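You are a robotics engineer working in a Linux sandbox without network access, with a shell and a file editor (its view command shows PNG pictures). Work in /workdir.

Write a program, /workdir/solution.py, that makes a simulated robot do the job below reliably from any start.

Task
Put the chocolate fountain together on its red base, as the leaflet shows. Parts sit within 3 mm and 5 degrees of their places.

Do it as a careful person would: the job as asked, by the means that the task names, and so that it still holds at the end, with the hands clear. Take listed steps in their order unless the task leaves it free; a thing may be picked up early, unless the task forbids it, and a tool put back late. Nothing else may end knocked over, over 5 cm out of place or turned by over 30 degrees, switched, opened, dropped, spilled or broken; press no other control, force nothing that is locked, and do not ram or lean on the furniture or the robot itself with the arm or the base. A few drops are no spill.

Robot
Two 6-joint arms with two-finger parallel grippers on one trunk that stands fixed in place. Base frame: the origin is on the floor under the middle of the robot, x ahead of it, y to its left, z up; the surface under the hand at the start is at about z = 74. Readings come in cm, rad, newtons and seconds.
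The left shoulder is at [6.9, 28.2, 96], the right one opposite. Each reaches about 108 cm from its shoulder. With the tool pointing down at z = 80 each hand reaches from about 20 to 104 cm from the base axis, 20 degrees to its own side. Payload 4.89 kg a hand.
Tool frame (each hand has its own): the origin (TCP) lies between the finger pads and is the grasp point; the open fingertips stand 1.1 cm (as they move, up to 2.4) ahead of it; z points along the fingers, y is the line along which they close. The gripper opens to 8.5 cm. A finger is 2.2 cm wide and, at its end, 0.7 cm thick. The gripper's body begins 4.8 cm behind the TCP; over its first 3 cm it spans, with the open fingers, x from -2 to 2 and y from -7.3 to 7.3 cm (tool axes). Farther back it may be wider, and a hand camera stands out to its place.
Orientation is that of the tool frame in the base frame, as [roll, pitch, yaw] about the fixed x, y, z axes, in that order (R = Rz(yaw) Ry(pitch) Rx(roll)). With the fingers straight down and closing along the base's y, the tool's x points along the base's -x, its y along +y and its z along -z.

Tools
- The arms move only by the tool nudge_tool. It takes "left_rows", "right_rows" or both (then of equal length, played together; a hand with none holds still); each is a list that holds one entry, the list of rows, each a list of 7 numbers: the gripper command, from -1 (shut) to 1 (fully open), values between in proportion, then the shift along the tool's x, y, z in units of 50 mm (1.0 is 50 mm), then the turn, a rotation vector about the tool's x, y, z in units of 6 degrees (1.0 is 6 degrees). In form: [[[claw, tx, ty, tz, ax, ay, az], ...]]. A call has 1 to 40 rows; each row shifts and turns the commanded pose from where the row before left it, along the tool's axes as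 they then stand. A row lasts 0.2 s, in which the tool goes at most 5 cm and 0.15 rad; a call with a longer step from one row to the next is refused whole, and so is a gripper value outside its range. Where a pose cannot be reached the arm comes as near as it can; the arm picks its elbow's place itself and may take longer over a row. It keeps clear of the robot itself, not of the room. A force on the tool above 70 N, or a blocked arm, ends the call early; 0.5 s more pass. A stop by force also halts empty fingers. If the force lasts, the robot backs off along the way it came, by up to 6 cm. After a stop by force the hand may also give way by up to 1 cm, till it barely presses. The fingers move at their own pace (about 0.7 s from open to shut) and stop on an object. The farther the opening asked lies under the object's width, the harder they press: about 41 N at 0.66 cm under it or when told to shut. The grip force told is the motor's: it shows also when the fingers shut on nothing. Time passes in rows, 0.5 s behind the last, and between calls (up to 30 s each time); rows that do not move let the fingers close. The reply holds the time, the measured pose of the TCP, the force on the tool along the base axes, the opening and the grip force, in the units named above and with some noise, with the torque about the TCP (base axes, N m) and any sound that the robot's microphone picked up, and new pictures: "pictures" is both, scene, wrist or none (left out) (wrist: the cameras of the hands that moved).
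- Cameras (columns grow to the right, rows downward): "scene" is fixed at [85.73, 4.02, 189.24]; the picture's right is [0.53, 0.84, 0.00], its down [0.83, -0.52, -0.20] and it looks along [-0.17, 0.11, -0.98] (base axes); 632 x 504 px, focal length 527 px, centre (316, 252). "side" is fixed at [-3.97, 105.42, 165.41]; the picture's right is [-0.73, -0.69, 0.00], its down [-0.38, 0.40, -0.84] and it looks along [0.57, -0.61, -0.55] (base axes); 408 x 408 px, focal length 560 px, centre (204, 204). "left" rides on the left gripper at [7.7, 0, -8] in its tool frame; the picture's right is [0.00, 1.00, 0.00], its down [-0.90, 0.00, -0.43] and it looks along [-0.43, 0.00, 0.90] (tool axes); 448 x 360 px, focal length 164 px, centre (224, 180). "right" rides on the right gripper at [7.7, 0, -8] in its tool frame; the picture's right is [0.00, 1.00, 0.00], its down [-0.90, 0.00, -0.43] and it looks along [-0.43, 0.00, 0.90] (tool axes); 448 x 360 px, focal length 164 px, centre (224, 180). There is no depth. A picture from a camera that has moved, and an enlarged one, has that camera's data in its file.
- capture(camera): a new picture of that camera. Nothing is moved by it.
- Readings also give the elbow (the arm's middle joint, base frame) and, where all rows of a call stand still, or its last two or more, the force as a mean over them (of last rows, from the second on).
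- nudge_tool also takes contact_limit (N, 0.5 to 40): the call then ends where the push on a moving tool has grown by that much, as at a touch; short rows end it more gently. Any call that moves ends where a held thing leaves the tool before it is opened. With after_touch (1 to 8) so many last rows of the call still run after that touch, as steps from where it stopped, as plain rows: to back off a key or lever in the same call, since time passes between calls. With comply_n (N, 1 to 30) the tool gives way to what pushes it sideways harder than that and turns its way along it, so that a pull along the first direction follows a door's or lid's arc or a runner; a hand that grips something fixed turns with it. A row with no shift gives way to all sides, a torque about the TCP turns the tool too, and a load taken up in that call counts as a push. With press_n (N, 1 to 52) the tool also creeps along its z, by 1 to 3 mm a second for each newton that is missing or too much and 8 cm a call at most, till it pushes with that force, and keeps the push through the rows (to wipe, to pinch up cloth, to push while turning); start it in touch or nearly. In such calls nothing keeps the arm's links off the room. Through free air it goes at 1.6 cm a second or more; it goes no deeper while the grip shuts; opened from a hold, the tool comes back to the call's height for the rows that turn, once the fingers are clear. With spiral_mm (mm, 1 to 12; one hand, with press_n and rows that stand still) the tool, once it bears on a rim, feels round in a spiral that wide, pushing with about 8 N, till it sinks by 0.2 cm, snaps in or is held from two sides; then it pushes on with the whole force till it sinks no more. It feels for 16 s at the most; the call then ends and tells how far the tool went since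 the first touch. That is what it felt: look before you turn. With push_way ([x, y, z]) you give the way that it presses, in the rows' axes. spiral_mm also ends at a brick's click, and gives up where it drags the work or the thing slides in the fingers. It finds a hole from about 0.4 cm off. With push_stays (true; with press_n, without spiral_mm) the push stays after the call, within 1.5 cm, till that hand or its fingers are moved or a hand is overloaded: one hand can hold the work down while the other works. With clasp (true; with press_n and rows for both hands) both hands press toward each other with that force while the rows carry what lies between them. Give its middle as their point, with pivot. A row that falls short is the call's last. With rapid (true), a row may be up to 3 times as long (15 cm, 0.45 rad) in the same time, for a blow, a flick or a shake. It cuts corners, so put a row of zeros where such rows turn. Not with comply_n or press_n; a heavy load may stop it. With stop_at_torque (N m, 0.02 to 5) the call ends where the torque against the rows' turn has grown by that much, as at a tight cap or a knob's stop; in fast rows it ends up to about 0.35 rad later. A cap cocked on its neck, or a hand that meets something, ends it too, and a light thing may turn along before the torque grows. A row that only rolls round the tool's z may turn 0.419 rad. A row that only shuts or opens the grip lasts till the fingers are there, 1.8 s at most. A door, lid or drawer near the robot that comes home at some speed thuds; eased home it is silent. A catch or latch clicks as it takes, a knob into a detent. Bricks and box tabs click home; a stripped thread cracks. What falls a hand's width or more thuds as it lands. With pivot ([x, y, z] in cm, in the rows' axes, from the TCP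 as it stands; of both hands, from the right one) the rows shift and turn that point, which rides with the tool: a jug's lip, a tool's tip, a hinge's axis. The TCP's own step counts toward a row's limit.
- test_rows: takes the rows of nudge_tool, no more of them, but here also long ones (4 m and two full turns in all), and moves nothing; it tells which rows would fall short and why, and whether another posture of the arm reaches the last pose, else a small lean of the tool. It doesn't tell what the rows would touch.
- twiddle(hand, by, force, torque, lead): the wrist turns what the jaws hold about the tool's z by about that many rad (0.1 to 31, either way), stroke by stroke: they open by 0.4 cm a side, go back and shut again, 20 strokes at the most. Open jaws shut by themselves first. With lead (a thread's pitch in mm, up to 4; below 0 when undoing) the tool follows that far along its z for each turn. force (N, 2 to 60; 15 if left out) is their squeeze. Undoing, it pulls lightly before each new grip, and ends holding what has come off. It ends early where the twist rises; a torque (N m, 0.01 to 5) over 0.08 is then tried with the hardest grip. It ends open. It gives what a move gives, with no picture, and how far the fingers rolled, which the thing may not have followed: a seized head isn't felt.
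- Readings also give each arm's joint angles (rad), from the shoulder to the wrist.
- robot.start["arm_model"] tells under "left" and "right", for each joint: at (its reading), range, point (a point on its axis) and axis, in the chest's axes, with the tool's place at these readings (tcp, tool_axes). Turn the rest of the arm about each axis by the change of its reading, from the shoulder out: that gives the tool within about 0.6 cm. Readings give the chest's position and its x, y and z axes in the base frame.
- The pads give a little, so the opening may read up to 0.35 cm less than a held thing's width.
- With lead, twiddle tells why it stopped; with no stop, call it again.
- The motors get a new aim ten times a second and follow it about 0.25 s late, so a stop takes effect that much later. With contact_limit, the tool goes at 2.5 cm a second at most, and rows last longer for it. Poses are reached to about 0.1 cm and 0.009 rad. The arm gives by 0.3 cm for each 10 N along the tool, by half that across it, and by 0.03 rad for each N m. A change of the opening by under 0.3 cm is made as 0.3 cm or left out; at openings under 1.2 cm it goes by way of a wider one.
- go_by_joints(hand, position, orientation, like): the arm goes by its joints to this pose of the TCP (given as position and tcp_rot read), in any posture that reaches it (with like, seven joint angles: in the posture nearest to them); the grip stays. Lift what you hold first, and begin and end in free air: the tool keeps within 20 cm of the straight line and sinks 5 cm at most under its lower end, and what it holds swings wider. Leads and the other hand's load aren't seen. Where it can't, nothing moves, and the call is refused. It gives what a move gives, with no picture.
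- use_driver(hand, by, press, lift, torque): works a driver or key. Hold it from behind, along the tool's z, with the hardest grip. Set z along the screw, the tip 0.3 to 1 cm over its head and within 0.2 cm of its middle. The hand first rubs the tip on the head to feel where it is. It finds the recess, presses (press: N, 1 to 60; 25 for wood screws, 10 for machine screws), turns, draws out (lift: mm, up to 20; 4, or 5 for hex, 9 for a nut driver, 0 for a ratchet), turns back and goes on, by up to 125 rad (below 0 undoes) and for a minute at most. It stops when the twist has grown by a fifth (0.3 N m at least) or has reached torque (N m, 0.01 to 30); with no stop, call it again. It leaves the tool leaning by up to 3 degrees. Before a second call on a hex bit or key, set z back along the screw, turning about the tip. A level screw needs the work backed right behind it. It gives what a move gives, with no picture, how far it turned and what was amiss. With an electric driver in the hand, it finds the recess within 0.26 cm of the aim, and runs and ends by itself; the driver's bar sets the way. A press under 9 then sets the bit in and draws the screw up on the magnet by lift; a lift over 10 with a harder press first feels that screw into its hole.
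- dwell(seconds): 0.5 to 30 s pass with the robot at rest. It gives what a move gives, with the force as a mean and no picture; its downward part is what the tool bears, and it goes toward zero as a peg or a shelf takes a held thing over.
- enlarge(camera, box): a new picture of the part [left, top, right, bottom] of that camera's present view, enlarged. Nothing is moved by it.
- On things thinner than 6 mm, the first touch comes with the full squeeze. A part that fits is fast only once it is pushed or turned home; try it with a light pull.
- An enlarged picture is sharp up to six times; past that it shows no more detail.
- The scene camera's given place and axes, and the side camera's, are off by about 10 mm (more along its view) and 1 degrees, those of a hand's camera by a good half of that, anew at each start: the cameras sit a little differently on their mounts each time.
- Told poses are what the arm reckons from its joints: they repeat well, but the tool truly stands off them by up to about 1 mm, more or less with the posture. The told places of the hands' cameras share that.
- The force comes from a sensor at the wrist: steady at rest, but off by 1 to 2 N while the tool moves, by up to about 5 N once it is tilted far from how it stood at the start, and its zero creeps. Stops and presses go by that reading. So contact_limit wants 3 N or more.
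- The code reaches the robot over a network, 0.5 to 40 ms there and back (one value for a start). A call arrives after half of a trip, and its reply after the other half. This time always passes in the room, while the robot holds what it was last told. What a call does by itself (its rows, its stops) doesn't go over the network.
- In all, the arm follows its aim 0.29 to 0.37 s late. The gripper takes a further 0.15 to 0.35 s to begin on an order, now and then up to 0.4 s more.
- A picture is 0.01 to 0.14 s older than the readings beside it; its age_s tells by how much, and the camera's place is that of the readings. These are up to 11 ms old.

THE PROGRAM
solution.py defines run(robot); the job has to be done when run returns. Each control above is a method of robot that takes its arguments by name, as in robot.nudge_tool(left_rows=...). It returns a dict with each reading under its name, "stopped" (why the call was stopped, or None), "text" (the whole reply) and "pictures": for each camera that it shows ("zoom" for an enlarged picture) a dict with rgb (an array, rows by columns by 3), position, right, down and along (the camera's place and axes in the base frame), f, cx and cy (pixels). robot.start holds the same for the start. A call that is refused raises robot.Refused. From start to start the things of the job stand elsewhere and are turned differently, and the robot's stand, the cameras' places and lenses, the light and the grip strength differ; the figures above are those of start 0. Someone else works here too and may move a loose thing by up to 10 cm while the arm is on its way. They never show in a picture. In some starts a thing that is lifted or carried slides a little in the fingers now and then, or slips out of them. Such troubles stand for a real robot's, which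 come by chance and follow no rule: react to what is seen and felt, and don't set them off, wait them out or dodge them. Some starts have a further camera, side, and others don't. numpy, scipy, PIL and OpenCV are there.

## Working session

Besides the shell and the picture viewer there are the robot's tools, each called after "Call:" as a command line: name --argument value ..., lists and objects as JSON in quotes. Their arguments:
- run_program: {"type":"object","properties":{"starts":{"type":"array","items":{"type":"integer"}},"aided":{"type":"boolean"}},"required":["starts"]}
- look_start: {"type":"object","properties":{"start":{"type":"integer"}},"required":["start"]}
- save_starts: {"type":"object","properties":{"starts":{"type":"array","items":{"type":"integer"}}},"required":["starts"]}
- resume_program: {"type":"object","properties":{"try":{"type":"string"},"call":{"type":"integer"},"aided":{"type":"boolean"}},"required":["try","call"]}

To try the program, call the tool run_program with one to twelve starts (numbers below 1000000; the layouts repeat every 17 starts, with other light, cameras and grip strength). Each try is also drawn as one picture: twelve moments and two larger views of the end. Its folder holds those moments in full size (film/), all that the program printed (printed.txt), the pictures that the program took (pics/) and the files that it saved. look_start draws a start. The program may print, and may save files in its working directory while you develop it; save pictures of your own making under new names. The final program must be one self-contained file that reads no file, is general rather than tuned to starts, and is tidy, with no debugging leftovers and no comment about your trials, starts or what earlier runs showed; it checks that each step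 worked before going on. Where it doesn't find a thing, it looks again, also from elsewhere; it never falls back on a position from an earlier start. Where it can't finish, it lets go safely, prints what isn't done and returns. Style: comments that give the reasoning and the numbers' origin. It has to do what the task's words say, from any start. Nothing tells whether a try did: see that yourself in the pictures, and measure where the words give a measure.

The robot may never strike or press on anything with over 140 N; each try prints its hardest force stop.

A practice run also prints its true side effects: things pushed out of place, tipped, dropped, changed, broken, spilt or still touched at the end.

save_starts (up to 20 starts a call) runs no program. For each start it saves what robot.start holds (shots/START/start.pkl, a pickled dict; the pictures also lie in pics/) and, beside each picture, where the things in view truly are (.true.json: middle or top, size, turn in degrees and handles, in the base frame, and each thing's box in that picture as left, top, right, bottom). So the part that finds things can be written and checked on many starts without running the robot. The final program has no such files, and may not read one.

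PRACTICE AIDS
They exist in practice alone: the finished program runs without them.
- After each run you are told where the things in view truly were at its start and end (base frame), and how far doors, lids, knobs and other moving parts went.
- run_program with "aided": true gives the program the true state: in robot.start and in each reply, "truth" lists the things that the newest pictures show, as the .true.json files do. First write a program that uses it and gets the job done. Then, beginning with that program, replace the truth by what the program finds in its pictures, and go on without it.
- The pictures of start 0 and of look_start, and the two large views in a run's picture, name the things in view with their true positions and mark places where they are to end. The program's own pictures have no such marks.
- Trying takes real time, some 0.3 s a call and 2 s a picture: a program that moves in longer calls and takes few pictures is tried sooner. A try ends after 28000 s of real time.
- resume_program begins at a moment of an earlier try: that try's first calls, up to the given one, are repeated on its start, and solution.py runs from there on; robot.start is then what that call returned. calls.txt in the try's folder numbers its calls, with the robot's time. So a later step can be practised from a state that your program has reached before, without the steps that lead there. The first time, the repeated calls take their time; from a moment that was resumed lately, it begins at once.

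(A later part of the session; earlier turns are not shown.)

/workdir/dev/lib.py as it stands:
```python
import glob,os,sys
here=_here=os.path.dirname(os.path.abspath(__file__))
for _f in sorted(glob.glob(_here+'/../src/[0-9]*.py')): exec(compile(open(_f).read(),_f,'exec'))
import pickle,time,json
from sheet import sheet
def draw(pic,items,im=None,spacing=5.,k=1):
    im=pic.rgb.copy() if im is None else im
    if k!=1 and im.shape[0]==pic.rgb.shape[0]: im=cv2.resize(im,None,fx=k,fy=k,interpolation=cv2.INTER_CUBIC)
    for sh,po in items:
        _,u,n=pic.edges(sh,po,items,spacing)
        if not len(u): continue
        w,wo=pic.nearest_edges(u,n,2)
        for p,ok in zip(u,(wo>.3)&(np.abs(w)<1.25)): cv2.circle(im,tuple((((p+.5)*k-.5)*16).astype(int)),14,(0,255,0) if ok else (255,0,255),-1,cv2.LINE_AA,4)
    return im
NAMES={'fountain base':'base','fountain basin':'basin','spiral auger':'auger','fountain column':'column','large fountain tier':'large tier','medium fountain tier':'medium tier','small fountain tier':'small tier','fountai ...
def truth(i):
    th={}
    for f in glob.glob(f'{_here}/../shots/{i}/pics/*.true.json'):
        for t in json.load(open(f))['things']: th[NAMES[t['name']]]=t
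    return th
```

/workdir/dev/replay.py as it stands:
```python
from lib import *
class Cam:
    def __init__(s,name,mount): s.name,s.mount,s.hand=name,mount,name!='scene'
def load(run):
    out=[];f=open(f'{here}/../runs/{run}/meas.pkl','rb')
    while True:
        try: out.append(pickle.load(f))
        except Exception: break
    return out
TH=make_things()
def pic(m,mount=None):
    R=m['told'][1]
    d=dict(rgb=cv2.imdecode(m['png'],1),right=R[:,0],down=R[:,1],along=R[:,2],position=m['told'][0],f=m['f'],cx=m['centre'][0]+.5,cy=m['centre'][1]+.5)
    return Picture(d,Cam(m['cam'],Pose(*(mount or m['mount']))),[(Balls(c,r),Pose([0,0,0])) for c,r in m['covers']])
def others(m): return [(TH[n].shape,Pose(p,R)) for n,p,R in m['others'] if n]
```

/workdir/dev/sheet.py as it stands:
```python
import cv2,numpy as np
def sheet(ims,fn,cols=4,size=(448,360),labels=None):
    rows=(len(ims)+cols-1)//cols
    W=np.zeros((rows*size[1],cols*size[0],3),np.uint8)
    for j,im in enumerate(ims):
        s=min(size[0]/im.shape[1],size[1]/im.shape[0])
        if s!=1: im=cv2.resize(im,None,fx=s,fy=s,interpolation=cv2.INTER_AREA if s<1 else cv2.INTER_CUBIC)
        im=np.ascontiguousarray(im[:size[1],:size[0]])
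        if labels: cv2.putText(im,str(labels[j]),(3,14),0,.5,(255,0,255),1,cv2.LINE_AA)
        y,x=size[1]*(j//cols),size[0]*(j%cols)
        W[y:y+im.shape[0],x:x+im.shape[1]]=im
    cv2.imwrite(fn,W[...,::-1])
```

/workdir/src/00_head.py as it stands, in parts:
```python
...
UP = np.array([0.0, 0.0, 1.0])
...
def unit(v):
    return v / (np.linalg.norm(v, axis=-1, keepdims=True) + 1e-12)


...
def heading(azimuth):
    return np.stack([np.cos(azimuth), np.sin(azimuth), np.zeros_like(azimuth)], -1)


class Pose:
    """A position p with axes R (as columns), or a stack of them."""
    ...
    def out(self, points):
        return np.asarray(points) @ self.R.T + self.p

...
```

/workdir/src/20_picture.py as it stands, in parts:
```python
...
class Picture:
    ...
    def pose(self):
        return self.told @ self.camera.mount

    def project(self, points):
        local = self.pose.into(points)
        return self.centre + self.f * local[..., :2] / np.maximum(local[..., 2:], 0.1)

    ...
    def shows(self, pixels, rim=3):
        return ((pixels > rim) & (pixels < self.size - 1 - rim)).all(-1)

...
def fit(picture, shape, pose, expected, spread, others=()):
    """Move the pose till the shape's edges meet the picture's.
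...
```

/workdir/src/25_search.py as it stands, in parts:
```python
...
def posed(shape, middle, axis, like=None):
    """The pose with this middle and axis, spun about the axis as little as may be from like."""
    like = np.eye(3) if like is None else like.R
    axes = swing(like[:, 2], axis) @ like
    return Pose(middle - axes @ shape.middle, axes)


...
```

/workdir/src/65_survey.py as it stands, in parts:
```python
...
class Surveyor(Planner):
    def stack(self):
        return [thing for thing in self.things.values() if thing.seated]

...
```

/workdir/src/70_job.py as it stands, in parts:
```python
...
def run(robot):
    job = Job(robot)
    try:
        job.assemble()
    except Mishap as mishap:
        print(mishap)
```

```bash
cd /workdir && cat > dev/show.sh <<'E'
#!/bin/sh
# show.sh run pattern before after
grep -n -B${3:-6} -A${4:-3} -E "${2:-MISHAP in (fetch|seat|put_down|plan|begin|calibrate)}" /workdir/runs/$1/log.txt | sed -e 's/contact_limit/cl/; s/  */ /g; s/\[ /[/g; s/STOPPED stopped in row/STOP/; s/; the commanded pose.*//; s/rot \[[^]]*\]//' | cut -c1-${5:-190}
E
chmod +x dev/show.sh; cat > dev/ms.py <<'E'
import sys;sys.path.insert(0,'/workdir/dev')
from sheet import *
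import glob
ims=[];lab=[]
for a in sys.argv[1:]:
    if '_' in a and ':' not in a and '/' not in a: run=a;continue
    f=f'/workdir/runs/{run}/'+(a if '/' in a else f'm{int(a):03d}.jpg')
    ims.append(cv2.imread(glob.glob(f)[0])[...,::-1]);lab.append(run[-4:]+' '+a)
sheet(ims,'/workdir/pics/a.png',min(3,len(ims)),labels=lab)
E
dev/show.sh 008_start0 "" 5 2
```

```text
73-[88.3 c68] right 1 rows at [76.6 -14.07 87.08] off [0.24 -0.44 -0.33]mm  F [0.6 0.3 -0.1] open 5.21 
74-[88.3 c69] m043 right basin s=0.95 n=466 sp=0.6 mid=[73.46 -11.51 76.61] d=[-0.03 -0.06 0.04] ax=[0.07 -0.26 100. ] ERR [-0.04 -0.01 0.01] tilt 0
75-[90.9 c70] right 6 rows at [76.98 -13.56 87.17] off [0.48 -0.42 0.11]mm  F [0. -0.3 -0.3] open 5.24 
76-[92.5 c71] right 5 rows at [75.31 -12.6 81.94] off [0.07 -0.22 -0.5 ]mm  F [0.3 -0.1 0. ] open 5.21 
77-[92.5 c72] m044 right basin s=0.06 n=462 sp=0.25 mid=[74.04 -11.43 76.28] d=[0.59 0.09 -0.33] ax=[-4.15 -1.2 99.91] ERR [7.34 -0.13 -0.32] tilt 0
78:[92.5 c72] MISHAP in fetch the right hand does not see the basin
79-[92.5 c72] RECOVER
80-[92.5 c72] SURVEY
--
206-[241.6 c171] LET_GO right 5.0
207-[242.9 c172] right 1 rows at [71.24 10.04 99.61] off [0.1 0. 0. ]mm  F [0.3 0.2 0.1] open 5.04 
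208-[244.6 c173] right 5 rows at [70.82 10.05 101.6 ] off [-0.61 0.16 0.21]mm  F [0.2 0.2 -0.9] open 5.04 
209-[246.4 c174] right 6 rows at [69.64 10.01 108.47] off [-0.19 -0.03 -0.02]mm  F [0.4 0.6 -0.8] open 5.04 
210-[246.4 c175] m083 right column s=0.69 n=434 sp=0.25 mid=[71.65 10.01 91.5 ] d=[0.07 0. 0.25] ax=[0.26 -0.13 100. ] ERR [0.05 0.01 0.3 ] tilt 0
211:[246.4 c175] MISHAP in seat the column does not sit right
212-[246.4 c175] RECOVER
213-[246.4 c175] SURVEY
--
257-[303.0 c210] LET_GO left 5.08
258-[304.3 c211] left 1 rows at [71.24 10.27 99.79] off [-0.8 0.8 0.2]mm  F [0. 0.1 0.2] open 5.12 
259-[305.9 c212] left 5 rows at [71.23 10.25 101.74] off [-0.89 0.47 -0.3 ]mm  F [0. 0.3 -0.3] open 5.12 
260-[307.8 c213] left 6 rows at [71.28 10.31 108.79] off [-0.36 0.61 0.2 ]mm  F [-0.2 0.4 -0.1] open 5.12 
261-[307.8 c214] m099 left column s=0.73 n=462 sp=0.25 mid=[71.26 10.03 91.35] d=[-0.03 -0. 0.15] ax=[-0.11 0.01 100. ] ERR [-0.14 0.03 0.15] tilt 0
262:[307.8 c214] MISHAP in seat the column does not sit right
263-[307.8 c214] RECOVER
264-[307.8 c214] SURVEY
--
309-[363.0 c250] LET_GO left 5.0
310-[364.4 c251] left 1 rows at [71.27 10.12 100.29] off [0. 0. 0.]mm  F [0.1 0.4 0.3] open 5.04 
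311-[366.1 c252] left 5 rows at [71.27 10.12 102.37] off [-0.05 0.02 0.8 ]mm  F [-0.2 0.1 -0.1] open 5.04 
312-[368.0 c253] left 6 rows at [71.27 10.11 109.34] off [-0.25 0.01 0.5 ]mm  F [-0.5 0.4 -0.6] open 5.04 
313-[368.0 c254] m115 left column s=0.75 n=458 sp=0.25 mid=[71.27 10.05 91.38] d=[-0.02 0.03 0.18] ax=[-0.17 -0.12 100. ] ERR [-0.13 0.05 0.18] tilt 0
314:[368.0 c254] MISHAP in seat the column does not sit right
315-[368.0 c254] RECOVER
316-[368.0 c254] SURVEY
--
423-[499.4 c338] left 8 rows at [65.4 44.46 84.97] off [-0.17 -0.45 0.58]mm  F [0.7 1.5 -2.6] open 4.59 miss [60.81 -334.78 103.86]
424-[499.4 c339] m147 left medium tier s=0.97 n=234 sp=0.25 mid=[65.39 43.67 82.03] d=[0.01 -0.01 0.01] ax=[-0.02 -0.15 100. ] ERR [-0.11 0.17 -0.07] tilt 0
425-[499.4 c339] SEAT left
426-[502.0 c340] STOP 6 (left hand): the held thing left the tool
427-[502.0 c340] left 21 rows at [65.65 44.34 99.7 ] off [-62.24 334.58 -79.45]mm  F [0.1 1.2 -1.9] open 0.00 stopped in row 6 (left ha miss [58.22 -333.64 -43.5 ]
428:[502.0 c340] MISHAP in seat the left arm stopped on its way: stopped in row 6 (left hand): the held thing left the tool
429-[502.0 c340] RECOVER
430-[505.2 c341] left 13 rows {'cl': 12.0} at [65.64 44.28 104.68] off [-0.1 -0.6 -0.2]mm  F [0.3 1.6 -2.7] open 0.00 miss [58.34 -333.02 -93.31]
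```

```bash
cd /workdir && dev/show.sh 008_start0 "left the tool; the comm" 0 28 170 | tail -24; echo; dev/show.sh 008_start2 "" 6 0 170 | head -12; echo;  dev/show.sh 008_start5 "STOPPED.*left the tool" 12 2 170; echo; dev/show.sh 008_start8 "" 4 0 170; grep -h SOUND runs/008*/log.txt | head; python3 dev/ms.py 008_start0 83 99 008_start2 $(grep -m1 -B2 "MISHAP in fetch" runs/008_start2/log.txt | grep -o " m[0-9]* " | tr -d m) 008_start8 $(grep -m1 -B2 "MISHAP in seat the column was" runs/008_start8/log.txt | grep -o " m[0-9]* " | tr -d m)
```

```text
433-[509.1 c342] left 14 rows at [30.04 61.87 112.02] off [0.4 -1.3 0.2]mm  F [0.4 -0.3 -0.4] open 0.00 
434-[509.1 c343] FIND_STACK 
435-[509.1 c345] m148 scene basin s=0.94 n=599 sp=0.5 mid=[71.43 10.07 83.59] d=[-0.11 -0.39 0.14] ax=[0.7 0.14 100. ] ERR [-0.07 0.07 -0.01] tilt 0
436-[509.1 c346] m149 scene small tier s=0.91 n=233 sp=0.25 mid=[55.74 26.56 76.14] d=[0.05 -0.06 0.29] ax=[-23.56 -0.03 97.19] ERR [-0.26 0.16 -0.66] tilt 14
437-[509.1 c347] m150 scene crown s=0.91 n=281 sp=0.25 mid=[78.37 51.74 76.74] d=[0. 0.01 -0.01] ax=[0.49 -0.27 100. ] ERR [-0.13 0.04 0.04] tilt 0
438-[509.1 c349] m151 scene medium tier s=0.98 n=283 sp=0.5 mid=[65.86 43.99 77.01] d=[-0.01 0.01 -0.15] ax=[0.46 0.38 100. ] ERR [-0.14 0.09 0.01] tilt 0
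439-[509.1 c349] PLAN medium tier
440-[509.1 c349] plan: left 50 4.6 None cpu 0.8
441-[509.1 c349] FETCH left medium tier 
442-[516.5 c350] left 18 rows at [69.24 40.68 97.29] off [0.01 -1.35 0.2 ]mm  F [-0.6 -0.6 0. ] open 0.00 
443-[516.5 c350] CHECK_NEIGHBOURS left medium tier
444-[516.5 c351] m152 left crown s=0.96 n=356 sp=0.6 mid=[78.35 51.68 76.66] d=[-0.01 -0.06 -0.09] ax=[0.17 -0.37 100. ] ERR [-0.15 -0.02 -0.04] tilt 0
445-[518.9 c352] left 7 rows at [69.29 40.69 88.09] off [0.51 -1.25 -0.48]mm  F [0.2 -0.9 -0.1] open 0.00 
446-[520.6 c353] left 1 rows at [69.28 40.69 88.1 ] off [0.41 -1.25 -0.38]mm  F [0.3 -0.9 -0.4] open 6.61 
447-[520.6 c354] m153 left medium tier s=0.97 n=318 sp=0.6 mid=[65.85 43.91 77. ] d=[-0.02 -0.07 -0.05] ax=[0.16 0.23 100. ] ERR [-0.15 0.01 0. ] tilt 0
448-[523.0 c355] left 5 rows at [69.18 40.59 88.11] off [0.69 -0.54 0.18]mm  F [0.1 -0.7 0.3] open 6.61 
449-[524.7 c356] left 5 rows at [67.53 42.21 83.14] off [0.63 -0.78 0.32]mm  F [-0.5 -0.8 0.2] open 6.61 
450-[524.7 c357] m154 left medium tier s=0.88 n=316 sp=0.25 mid=[65.85 43.88 77. ] d=[0.01 -0.03 0. ] ax=[0.34 0.1 100. ] ERR [-0.15 -0.02 0. ] tilt 0
451-[526.5 c358] left 3 rows at [67.25 42.39 82.42] off [0.14 -1.06 0.37]mm  F [-0.1 -1.1 0. ] open 6.61 
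452-[528.8 c359] left 8 rows {'cl': 8.0} at [66.46 43.19 79.98] off [0.31 -1.13 0.44]mm  F [0. -0.7 0.2] open 6.61 
453-[530.9 c360] left 1 rows at [66.43 43.2 80.01] off [0.01 -1.03 0.74]mm  F [0.2 -1.9 3.7] open 4.45 
454-[533.1 c361] left 8 rows at [66.5 43.21 84.99] off [0.71 -0.93 0.54]mm  F [-0.7 -0.7 -0.8] open 4.45 miss [55.16 -338.68 104.22]
455-[533.1 c362] m155 left medium tier s=0.98 n=260 sp=0.25 mid=[65.76 43.83 81.97] d=[-0.17 -0.06 -0.02] ax=[0.42 -0.03 100. ] ERR [-0.14 -0.07 -0.03] tilt 0
456-[533.1 c362] SEAT left

154-[187.8 c132] right 3 rows at [60.33 -60.62 79.14] off [-0.23 0.36 0.71]mm  F [0.3 -1. 0.7] open 5.04 
155-[190.1 c133] right 8 rows {'cl': 8.0} at [60.27 -59.43 76.76] off [0.14 0.03 0.96]mm  F [0.1 0. 1.3] open 5.04 
156-[192.1 c134] right 1 rows at [60.22 -59.41 76.79] off [-0.36 0.23 1.26]mm  F [0.1 -1. 1.7] open 3.04 
157-[194.4 c135] right 8 rows at [60.23 -59.4 81.68] off [-0.26 0.33 0.16]mm  F [-0.2 -0.4 -1.6] open 3.01 miss [95.92 456.59 5.1 ]
158-[194.4 c136] m065 right column s=0.23 n=237 sp=0.25 mid=[59.36 -51.28 81. ] d=[-0.23 -0.19 -0.14] ax=[12.61 -99.17 -2.63] ERR [-0.24 0.02 2.3 ] tilt 74
159-[194.4 c137] m066 right column s=0.31 n=212 sp=0.5 mid=[59.68 -50.26 80.35] d=[0.08 0.84 -0.79] ax=[2.39 -99.37 -10.92] ERR [0.08 1.04 1.65] tilt 74
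160:[194.4 c137] MISHAP in fetch the right hand does not see the column

154-[204.6 c128] CHECK_NEIGHBOURS right column
155-[206.7 c129] right 7 rows at [101.49 -27.5 85.95] off [0.37 0.59 -0.44]mm  F [-0.3 -0.4 0. ] open 3.44 
156-[207.9 c130] right 1 rows at [101.49 -27.5 85.96] off [0.37 0.59 -0.34]mm  F [-0.6 -0.5 0.1] open 5.04 
157-[207.9 c131] m065 right column s=0.78 n=156 sp=0.6 mid=[95.89 -26.24 76.23] d=[-0.15 -0.21 -0.02] ax=[99.68 -1.25 -7.86] ERR [-0.01 -0.14 0.03] tilt 94
158-[210.0 c132] right 5 rows at [102.15 -27.06 80.44] off [0.47 0.56 -0.89]mm  F [-0.9 0.3 0.7] open 5.04 
159-[210.0 c133] m066 right column s=0.80 n=182 sp=0.25 mid=[95.89 -26.22 76.23] d=[0.01 0.02 -0. ] ax=[99.71 -0.98 -7.61] ERR [-0.01 -0.12 0.03] tilt 94
160-[211.6 c134] right 3 rows at [102.25 -26.89 79.74] off [0.32 0.94 -0.18]mm  F [-0.8 0.2 0.1] open 5.04 
161-[213.8 c135] right 8 rows {'cl': 8.0} at [102.54 -26.61 77.06] off [-0.55 0.43 -0.45]mm  F [-0.3 0.3 0.8] open 5.04 
162-[215.3 c136] right 1 rows at [102.62 -26.65 77.08] off [0.25 0.03 -0.25]mm  F [-0.3 0.6 0.4] open 3.08 
163-[217.5 c137] right 8 rows at [102.61 -26.63 82.07] off [0.15 0.23 -0.35]mm  F [-0.8 0.9 -2. ] open 3.08 miss [-206.17 360.87 3.38]
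164-[217.5 c138] m067 right column s=0.77 n=207 sp=0.25 mid=[95.92 -26.25 81.18] d=[0.04 -0.04 -0.02] ax=[99.74 -1.02 -7.12] ERR [0.02 -0.05 0.08] tilt 94
165-[217.5 c138] PUT_DOWN right 
166:[224.6 c139] STOP 29 (right hand): the held thing left the tool
167-[224.6 c139] SOUND heard: thud, thud
168-[224.6 c139] right 49 rows at [64.9 -16.17 111.27] off [6.46 -41.38 8.58]mm  F [1.2 0.2 -2.4] open 0.00 stopped in row 29 (right miss [-105.56 175.93 -334.83]

178-[210.9 c150] right 1 rows at [65.4 -2.72 99.48] off [0. 0. -0.1]mm  F [-0.7 0.2 0.3] open 5.12 
179-[212.5 c151] right 5 rows at [65.4 -2.75 101.51] off [0.04 -0.3 0.2 ]mm  F [-0.2 0.2 -0.3] open 5.12 
180-[214.3 c152] right 6 rows at [65.33 -2.71 108.51] off [-0.51 0.12 0.2 ]mm  F [-0.4 -0.4 -0.5] open 5.12 
181-[214.3 c153] m071 right column s=0.77 n=444 sp=0.25 mid=[65.41 -2.71 91.32] d=[-0.08 -0.01 0.14] ax=[-0.31 0.02 100. ] ERR [-0.09 0.09 0.12] tilt 0
182:[214.3 c153] MISHAP in seat the column does not sit right
--
372-[451.7 c298] m121 left column s=0.38 n=74 sp=0.3 mid=[65.35 -2.69 91. ] d=[-0.03 -0.01 0.01] ax=[-0.02 0. 100. ] ERR [-0.05 0.11 -0.2 ] tilt 0
373-[451.7 c299] m122 left column s=0.40 n=63 sp=1.0 mid=[65.34 -2.69 91. ] d=[-0.04 0. 0.01] ax=[-0.02 -0. 100. ] ERR [-0.06 0.11 -0.2 ] tilt 0
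374-[451.7 c299] FIND_STACK 
375-[451.7 c301] m123 left basin s=0.83 n=250 sp=0.5 mid=[65.45 -2.81 83.64] d=[-0.01 -0.02 0.2 ] ax=[0.03 -0.02 100. ] ERR [0.05 -0.01 0.04] tilt 0
376:[451.7 c301] MISHAP in seat the column was not where it had been
[ 224.6 c139]    SOUND heard: thud, thud
[ 232.8 c141]    SOUND heard: thud
```

View /workdir/pics/a.png

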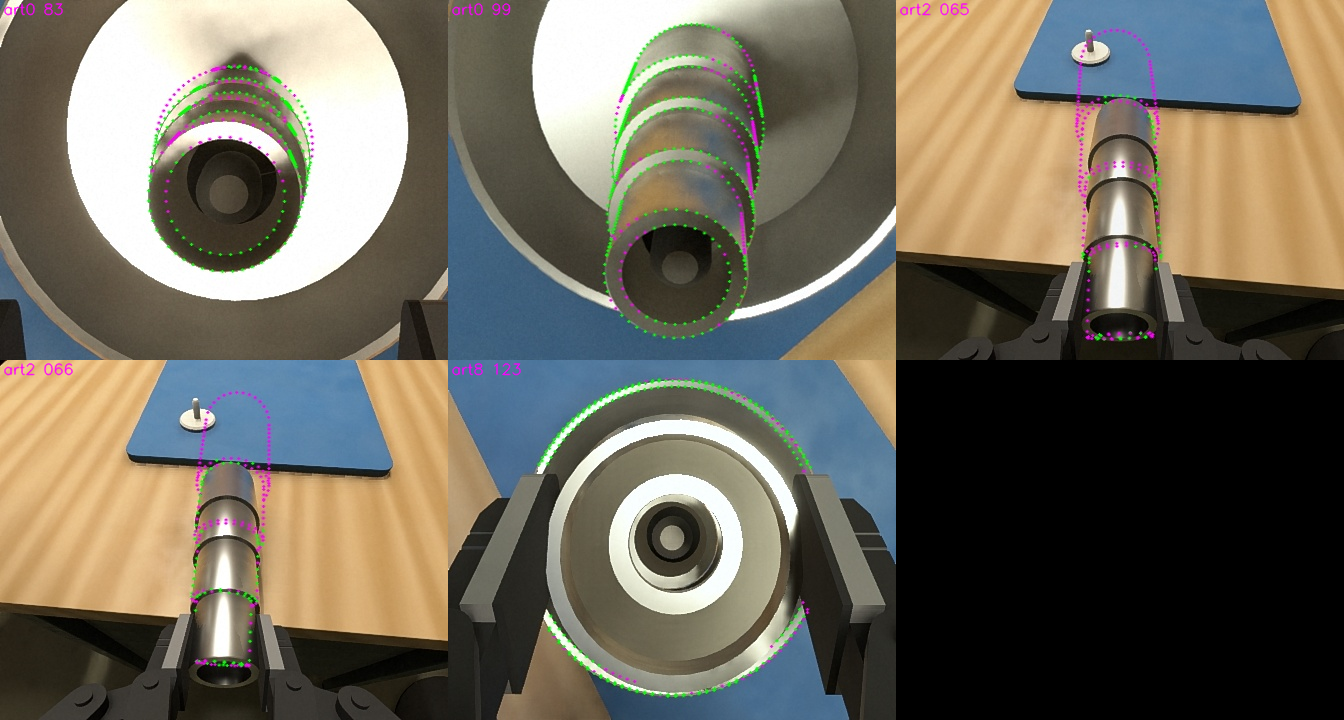

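View /workdir/runs/008_start5/film.png

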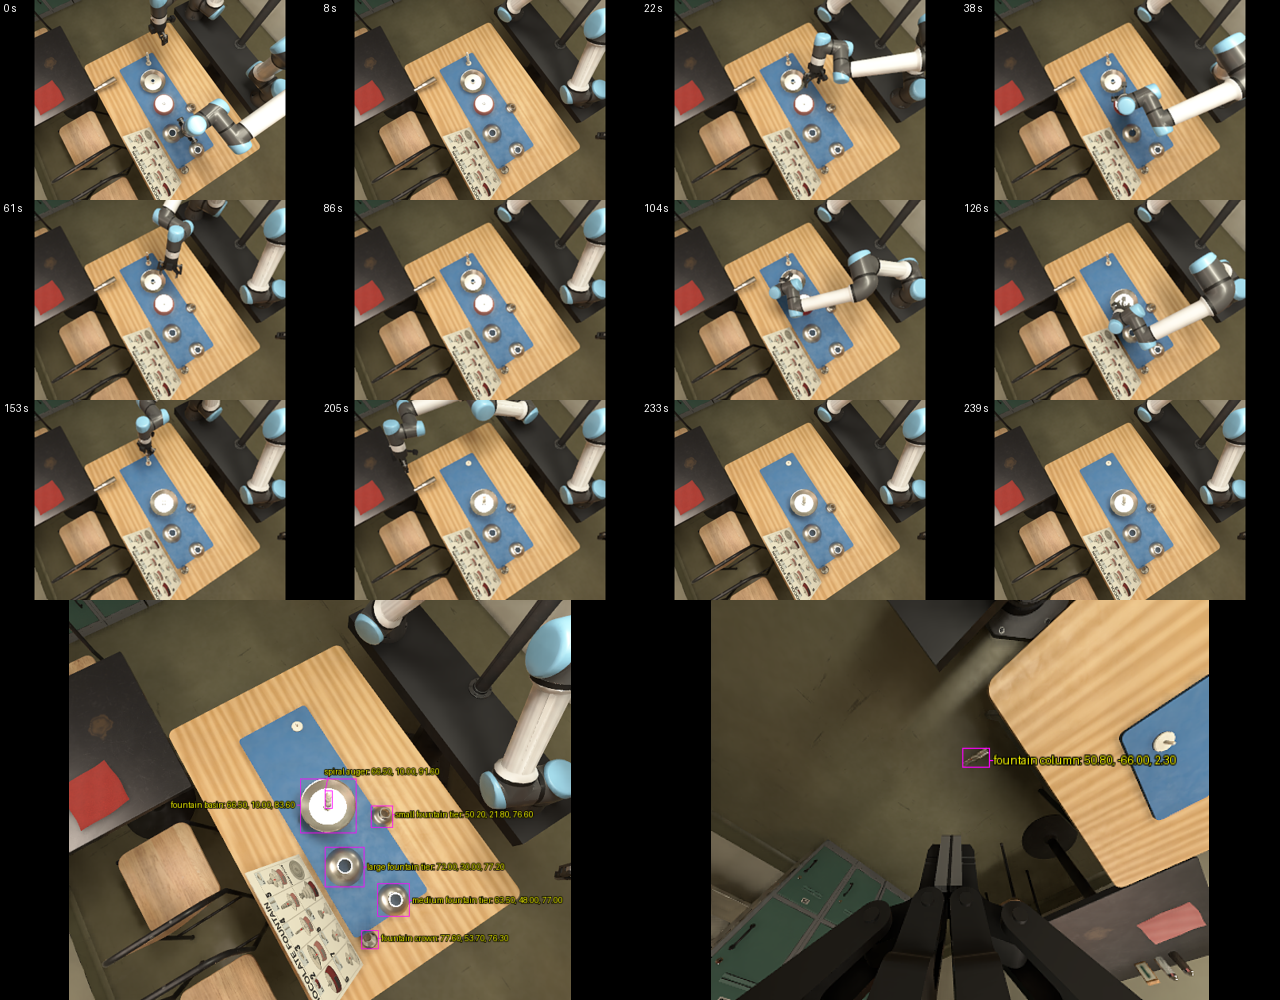

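```bash
cd /workdir && grep -n "plan:" runs/008_start5/log.txt runs/008_start2/log.txt | cut -c1-200; sed -n 138,141p runs/008_start5/calls.txt | cut -c1-300; ls runs/008_start5/film; for r in 0 8; do grep -A4 "SLIDE_ON" runs/008_start$r/log.txt | grep -E "rows" | sed -e 's/.*rows//; s/at \[[^]]*\]//; s/off.*F /F /; s/contact_limit//; s/stopped in row/ST/; s/  */ /g' | paste - - - | cut -c1-230; done
```

```text
runs/008_start5/log.txt:67:[  74.9 c63]   plan: left 40 3.2 None cpu 1.0
runs/008_start5/log.txt:108:[ 128.2 c94]   plan: right 0 1.4 None cpu 3.2
runs/008_start5/log.txt:151:[ 181.3 c127]   plan: right -110 3.02 (array([ 63.62, -10.78,  75.  ]), array([0., 0., 1.])) cpu 18.5
runs/008_start2/log.txt:67:[  79.1 c66]   plan: right 40 3.2 None cpu 0.9
runs/008_start2/log.txt:107:[ 125.8 c96]   plan: right 0 1.4 None cpu 3.6
runs/008_start2/log.txt:145:[ 172.6 c125]   plan: right -40 3.02 None cpu 2.2
138 217.6 s enlarge
139 224.6 s nudge_tool
140 227.9 s nudge_tool
141 232.8 s nudge_tool
00_0s.png
01_8s.png
02_22s.png
03_38s.png
04_61s.png
05_86s.png
06_104s.png
07_126s.png
08_153s.png
09_205s.png
10_233s.png
11_239s.png
 F [ 0.6 -0.2 -0.7] open 3.28 miss [ 0.49 -0.49 -14.35]	 {'': 8.0} F [ 0.7 -0.1 -0.7] open 3.28 miss [ 0.19 -0.19 -3.75]	 {'': 4.0} F [ 1. -0.5 1.3] open 3.28 ST 4 (right h miss [ 0.02 -0.12 -1.74]
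 F [ 0. -0.3 -0.7] open 1.37 miss [ -0.54 0.4 -16.93]	 {'': 8.0} F [ 0.6 -0.3 -0.2] open 1.37 miss [-0.44 0.5 -3.73]	 {'': 4.0} F [-0.2 -0.3 3.6] open 1.37 miss [-0.26 0.37 1.37]
 F [ 0.5 0.1 -1.6] open 3.00 miss [ -0.69 -0.24 -24.55]	 {'': 8.0} F [ 0.1 -0.1 -1.6] open 3.00 miss [-0.69 -0.24 -4.05]	 {'': 4.0} F [0.4 0.1 0.8] open 3.00 ST 4 (right h miss [-0.99 -0.34 -2.55]
 F [ 0. 0.3 -1.6] open 3.08 miss [ 0.49 -0.16 -24.53]	 {'': 8.0} F [ 0.1 0.1 -1.6] open 3.08 miss [ 0.49 0.44 -4.03]	 {'': 4.0} F [0.3 0.3 0.4] open 3.08 ST 4 (left ha miss [ 0.14 0.7 -2.13]
 F [ 0. 0. -1.5] open 3.00 miss [ 0.8 0.03 -24.56]	 {'': 8.0} F [-0.3 0.1 -1.2] open 3.00 miss [ 0.7 0.13 -3.76]	 {'': 4.0} F [-0.1 0.5 0.7] open 3.00 ST 4 (left ha miss [ 0.6 0.13 -2.06]
 F [-0.2 -0.1 -1.3] open 3.00 miss [ 0.3 0.12 -24.59]	 {'': 8.0} F [-0.2 0.2 -1.4] open 3.00 miss [-0.2 0.32 -3.49]	 {'': 4.0} F [0.3 0.3 0.3] open 3.00 ST 4 (left ha miss [-0.1 0.52 -2.29]
 F [ 0.3 1.4 -2.6] open 5.01 miss [ -0.21 -0.14 -38.36]	 {'': 8.0} F [ 0.4 1.7 -2.8] open 5.01 miss [-0.49 0.15 -4.46]	 {'': 4.0} F [ 0.3 1.3 -1.2] open 5.01 ST 5 (left ha miss [-0.14 0.09 -1.28]
 F [-0.6 -1.6 1.6] open 4.45 miss [ -0.38 0.09 -35.36]	 {'': 8.0} F [-0.2 -1.4 1.5] open 4.45 miss [-0.58 -0.11 -4.56]	 {'': 4.0} F [-0.1 -2. 2.8] open 4.45 ST 5 (left ha miss [-0.66 -0.14 -1.57]
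 F [ 0.4 1.3 -2.3] open 3.92 miss [ -0.36 -0.05 -28.92]	 {'': 8.0} F [-0.1 1.4 -2.4] open 3.92 miss [ 0.24 -0.55 -4.22]	 {'': 4.0} F [ 0.3 1.2 -1.6] open 3.92 ST 5 (left ha miss [ 0.4 -0.52 -1.74]
 F [ 0. 1.4 -2.5] open 5.24 miss [ 0.02 -0.09 -7.86]	 {'': 8.0} F [ 0.1 1.8 -2.5] open 5.24 miss [-0.08 0.11 -3.66]	 {'': 4.0} F [ 0.3 1.5 -1.3] open 5.24 ST 4 (left ha miss [-0.18 -0.09 -1.36]
 F [-0.4 -0.3 -0.3] open 3.28 miss [ -0.26 -0.38 -14.29]	 {'': 8.0} F [-0.7 -0.8 -1.2] open 3.28 miss [ 0.01 -0.43 -4.09]	 {'': 4.0} F [ 0.2 -0.2 1. ] open 3.28 ST 4 (right h miss [-0.19 -0.03 -1.49]
 F [ 0. -0.3 0.1] open 1.40 miss [ -0.11 0.02 -15.79]	 {'': 8.0} F [ 0. -0.4 0. ] open 1.40 miss [-0.13 -0.48 -4.79]	 {'': 4.0} F [-0.2 -0.4 2.6] open 1.40 miss [ 0.17 -0.28 0.51]
 F [-0.3 -0.2 -1.4] open 3.08 miss [ -0.55 -0.05 -24.63]	 {'': 8.0} F [-0.3 0. -2.1] open 3.08 miss [-0.52 0.23 -4.13]	 {'': 4.0} F [-0.1 -0.2 -0.1] open 3.08 ST 4 (right h miss [-1.05 -0.35 -1.93]
 F [-0.1 -0.3 -1.4] open 3.08 miss [ 0.24 -0.21 -24.55]	 {'': 8.0} F [ 0. -0.1 -1.6] open 3.08 miss [-0.16 -0.01 -3.95]	 {'': 4.0} F [0. 0.1 0.1] open 3.08 ST 5 (right h miss [-0.36 -0.21 -1.55]
 F [ 1.2 -0.1 -1.1] open 5.00 miss [ -0.35 0.3 -38.81]	 {'': 8.0} F [ 1.1 0. -1.1] open 5.00 miss [-0.45 0.3 -3.71]	 {'': 4.0} F [ 0.8 -0.1 -0.2] open 5.00 ST 4 (left ha miss [-0.52 0.37 -2.61]
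 F [ 1.1 0.3 -1. ] open 4.44 miss [ -0.28 -0.03 -35.45]	 {'': 8.0} F [ 1.5 0.3 -0.9] open 4.44 miss [-0.48 0.07 -3.55]	 {'': 4.0} F [0.7 0.5 0.7] open 4.44 ST 4 (left ha miss [-0.58 -0.03 -2.55]
 F [0. 0.5 0.5] open 3.96 miss [ 0.44 0.01 -29.43]	 {'': 8.0} F [-0.3 0.1 0.5] open 3.96 miss [ 0.59 -0.06 -4.33]	 {'': 4.0} F [-0.5 0.1 1.6] open 3.96 ST 4 (right h miss [ 0.22 0.03 -2.54]
 F [ 1.3 0.4 -0.4] open 5.40 miss [-0. -0.17 -7.64]	 {'': 8.0} F [ 1.4 0.4 -0.4] open 5.40 miss [ 0.03 -0.37 -4.43]	 {'': 4.0} F [1.2 0.7 0.4] open 5.36 ST 4 (left ha miss [-0.3 0.13 -1.94]
```

```bash
cd /workdir/dev && cat > hough2.py <<'E'
from replay import *
def hough(ms,name,rr,zz):
    acc=np.zeros((len(zz),len(rr)));cnt=acc*0;k=0
    a=heading(np.linspace(0,2*np.pi,48,endpoint=False))
    for m in ms:
        if m['name']!=name or m['cam']=='scene' or m['support']<.6 or not m['truth']: continue
        p=pic(m);sh=TH[name].shape
        pose=Pose(*m['pose']);tr=m['truth'];eye=p.pose.p
        mid=pose.out(sh.middle)
        if name=='column':
            if tr['tilt']>0: continue
            s=(mid-eye)/(mid-eye)[2];mid=mid+(tr['centre'][2]-mid[2])*s
            pose=fit(p,sh,posed(sh,mid,pose.z),posed(sh,mid,UP),(.3,.001,.003),others(m))
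        k+=1
        P=pose.out(rr[None,:,None,None]*a[None,None]+zz[:,None,None,None]*UP);T=np.cross(UP,a)@pose.R.T
        u=p.project(P);run=unit(p.project(P+.01*T)-u);n=np.stack([run[...,1],-run[...,0]],-1)
        ok=p.shows(u)
        t=cv2.remap(p.tensor,u.reshape(-1,48,2).astype(np.float32),None,cv2.INTER_LINEAR).reshape(*u.shape[:-1],3)
        e=np.sqrt(np.maximum(t[...,0]*n[...,0]**2+2*t[...,1]*n[...,0]*n[...,1]+t[...,2]*n[...,1]**2,0))
        e=e/(e+10)*(e**2/(t[...,0]+t[...,2]+1e-6))**4
        acc+=(e*ok).sum(-1);cnt+=ok.sum(-1)
    return acc/np.maximum(cnt,1),k
ms=sum([load(r) for r in ['008_start0','008_start8','008_start2','008_start5']],[])
ims=[]
for name,rr,zz in [('crown',np.arange(.6,3.0,.02),np.arange(3.9,1.5-.6,-.02)),('column',np.arange(.6,3.0,.02),np.arange(18.2,15.2,-.02)),('column',np.arange(.6,3.0,.02),np.arange(15.7,12.7,-.02)),('column',np.arange(.6,3.0,.02),np.arange(11.9,8.9,-.02)),('column',np.arange(.6,3.0,.02),np.arange(7.7,4.7,-.02))]:
    h,k=hough(ms,name,rr,zz);im=cv2.applyColorMap(np.uint8(255*(h/h.max())**1.5),cv2.COLORMAP_JET)[...,::-1]
    im=cv2.resize(im,None,fx=2,fy=2,interpolation=cv2.INTER_NEAREST)
    o=TH[name].shape.outline;cv2.polylines(im,[np.int32(np.c_[(o[:,0]-rr[0])/.02*2+1,(zz[0]-o[:,1])/.02*2+1])],True,(255,255,255))
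    ims.append(im)
    mx=(h==cv2.dilate(h,np.ones((15,7))))&(h>.45*h.max())
    print(name,k,[(float(round(rr[j],2)),float(round(zz[i],2)),float(round(h[i,j],2))) for i,j in np.argwhere(mx)])
sheet(ims,'../pics/b.png',5,(240,300))
E
python3 hough2.py; cd ..; grep " crown s=" runs/008_start8/log.txt | cut -c1-130; python3 dev/ms.py 008_start8 119 120 121 124 125 127
```

```text
crown 15 [(2.38, 3.52, 0.79), (2.7, 3.5, 0.72), (2.4, 2.48, 0.53), (1.16, 1.54, 0.78), (1.66, 1.48, 0.79)]
column 65 [(1.16, 17.6, 0.62), (1.5, 17.6, 0.55)]
column 65 [(1.58, 15.42, 0.16), (1.82, 14.32, 0.3), (1.54, 14.3, 0.23), (1.88, 13.36, 0.18)]
column 65 [(1.88, 11.58, 0.16), (1.86, 10.46, 0.22), (2.12, 10.46, 0.29), (2.18, 9.8, 0.18), (2.16, 9.48, 0.18), (1.56, 8.92, 0.14), (2.18, 8.92, 0.18)]
column 65 [(2.18, 7.7, 0.17), (1.5, 7.66, 0.11), (2.38, 7.26, 0.17), (2.66, 7.24, 0.13), (2.16, 6.28, 0.21), (2.46, 6.22, 0.24)]
[   7.5 c20]   m007 scene crown s=0.63 n=315 sp=0.5 mid=[68.94 41.88 75.39] d=[ 1.26  1.19 -2.58] ax=[ 1.18 31.3  94.97] ERR [-0.3
[  84.3 c69]   m043 scene crown s=0.86 n=312 sp=0.6 mid=[69.34 44.09 76.08] d=[-0.13 -0.13  0.33] ax=[-0.06 28.54 95.84] ERR [ 0.0
[ 220.2 c162]   m077 scene crown s=0.84 n=311 sp=0.25 mid=[69.42 44.18 75.91] d=[-0.05 -0.04  0.16] ax=[-0.11 28.41 95.88] ERR [ 0
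[ 284.9 c196]   m088 scene crown s=0.85 n=312 sp=0.6 mid=[69.32 44.08 76.11] d=[-0.14 -0.14  0.36] ax=[-0.07 28.55 95.84] ERR [ 0.
[ 332.4 c226]   m098 scene crown s=0.84 n=283 sp=0.6 mid=[69.32 44.07 76.13] d=[-0.15 -0.15  0.38] ax=[-0.1  28.63 95.82] ERR [ 0.
[ 382.8 c256]   m108 scene crown s=0.83 n=312 sp=0.6 mid=[69.34 44.09 76.08] d=[-0.13 -0.12  0.33] ax=[-0.08 28.52 95.85] ERR [ 0.
[ 433.0 c288]   m118 left crown s=0.92 n=382 sp=0.6 mid=[69.3  43.91 76.24] d=[-0.17 -0.3   0.49] ax=[ 0.13 28.45 95.87] ERR [-0. 
[ 437.1 c291]   m119 left crown s=1.00 n=432 sp=0.25 mid=[69.32 43.92 76.22] d=[ 0.03  0.01 -0.01] ax=[ 0.24 28.48 95.86] ERR [ 0.
[ 445.0 c296]   m120 left crown s=0.96 n=400 sp=0.25 mid=[69.47 43.78 81.21] d=[ 0.13 -0.06  0.04] ax=[-0.16 28.77 95.77] ERR [ 0.
[ 456.0 c303]   m124 left crown s=0.88 n=413 sp=0.25 mid=[ 65.36  -2.88 109.37] d=[0.09 0.   0.05] ax=[  0.14   0.06 100.  ] ERR [
[ 459.3 c306]   m126 left crown s=0.94 n=413 sp=0.25 mid=[ 65.37  -2.98 104.35] d=[ 0.01  0.   -0.01] ax=[  0.08  -0.04 100.  ] ER
[ 462.9 c310]   m128 left crown s=0.93 n=413 sp=0.25 mid=[ 65.5   -2.86 102.86] d=[-0.04  0.02 -0.01] ax=[  0.1   -0.06 100.  ] ER
[ 473.7 c319]   m130 left crown s=0.91 n=458 sp=0.25 mid=[ 65.47  -2.86 100.68] d=[-0.03  0.01  0.04] ax=[  0.1   -0.12 100.  ] ER
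```

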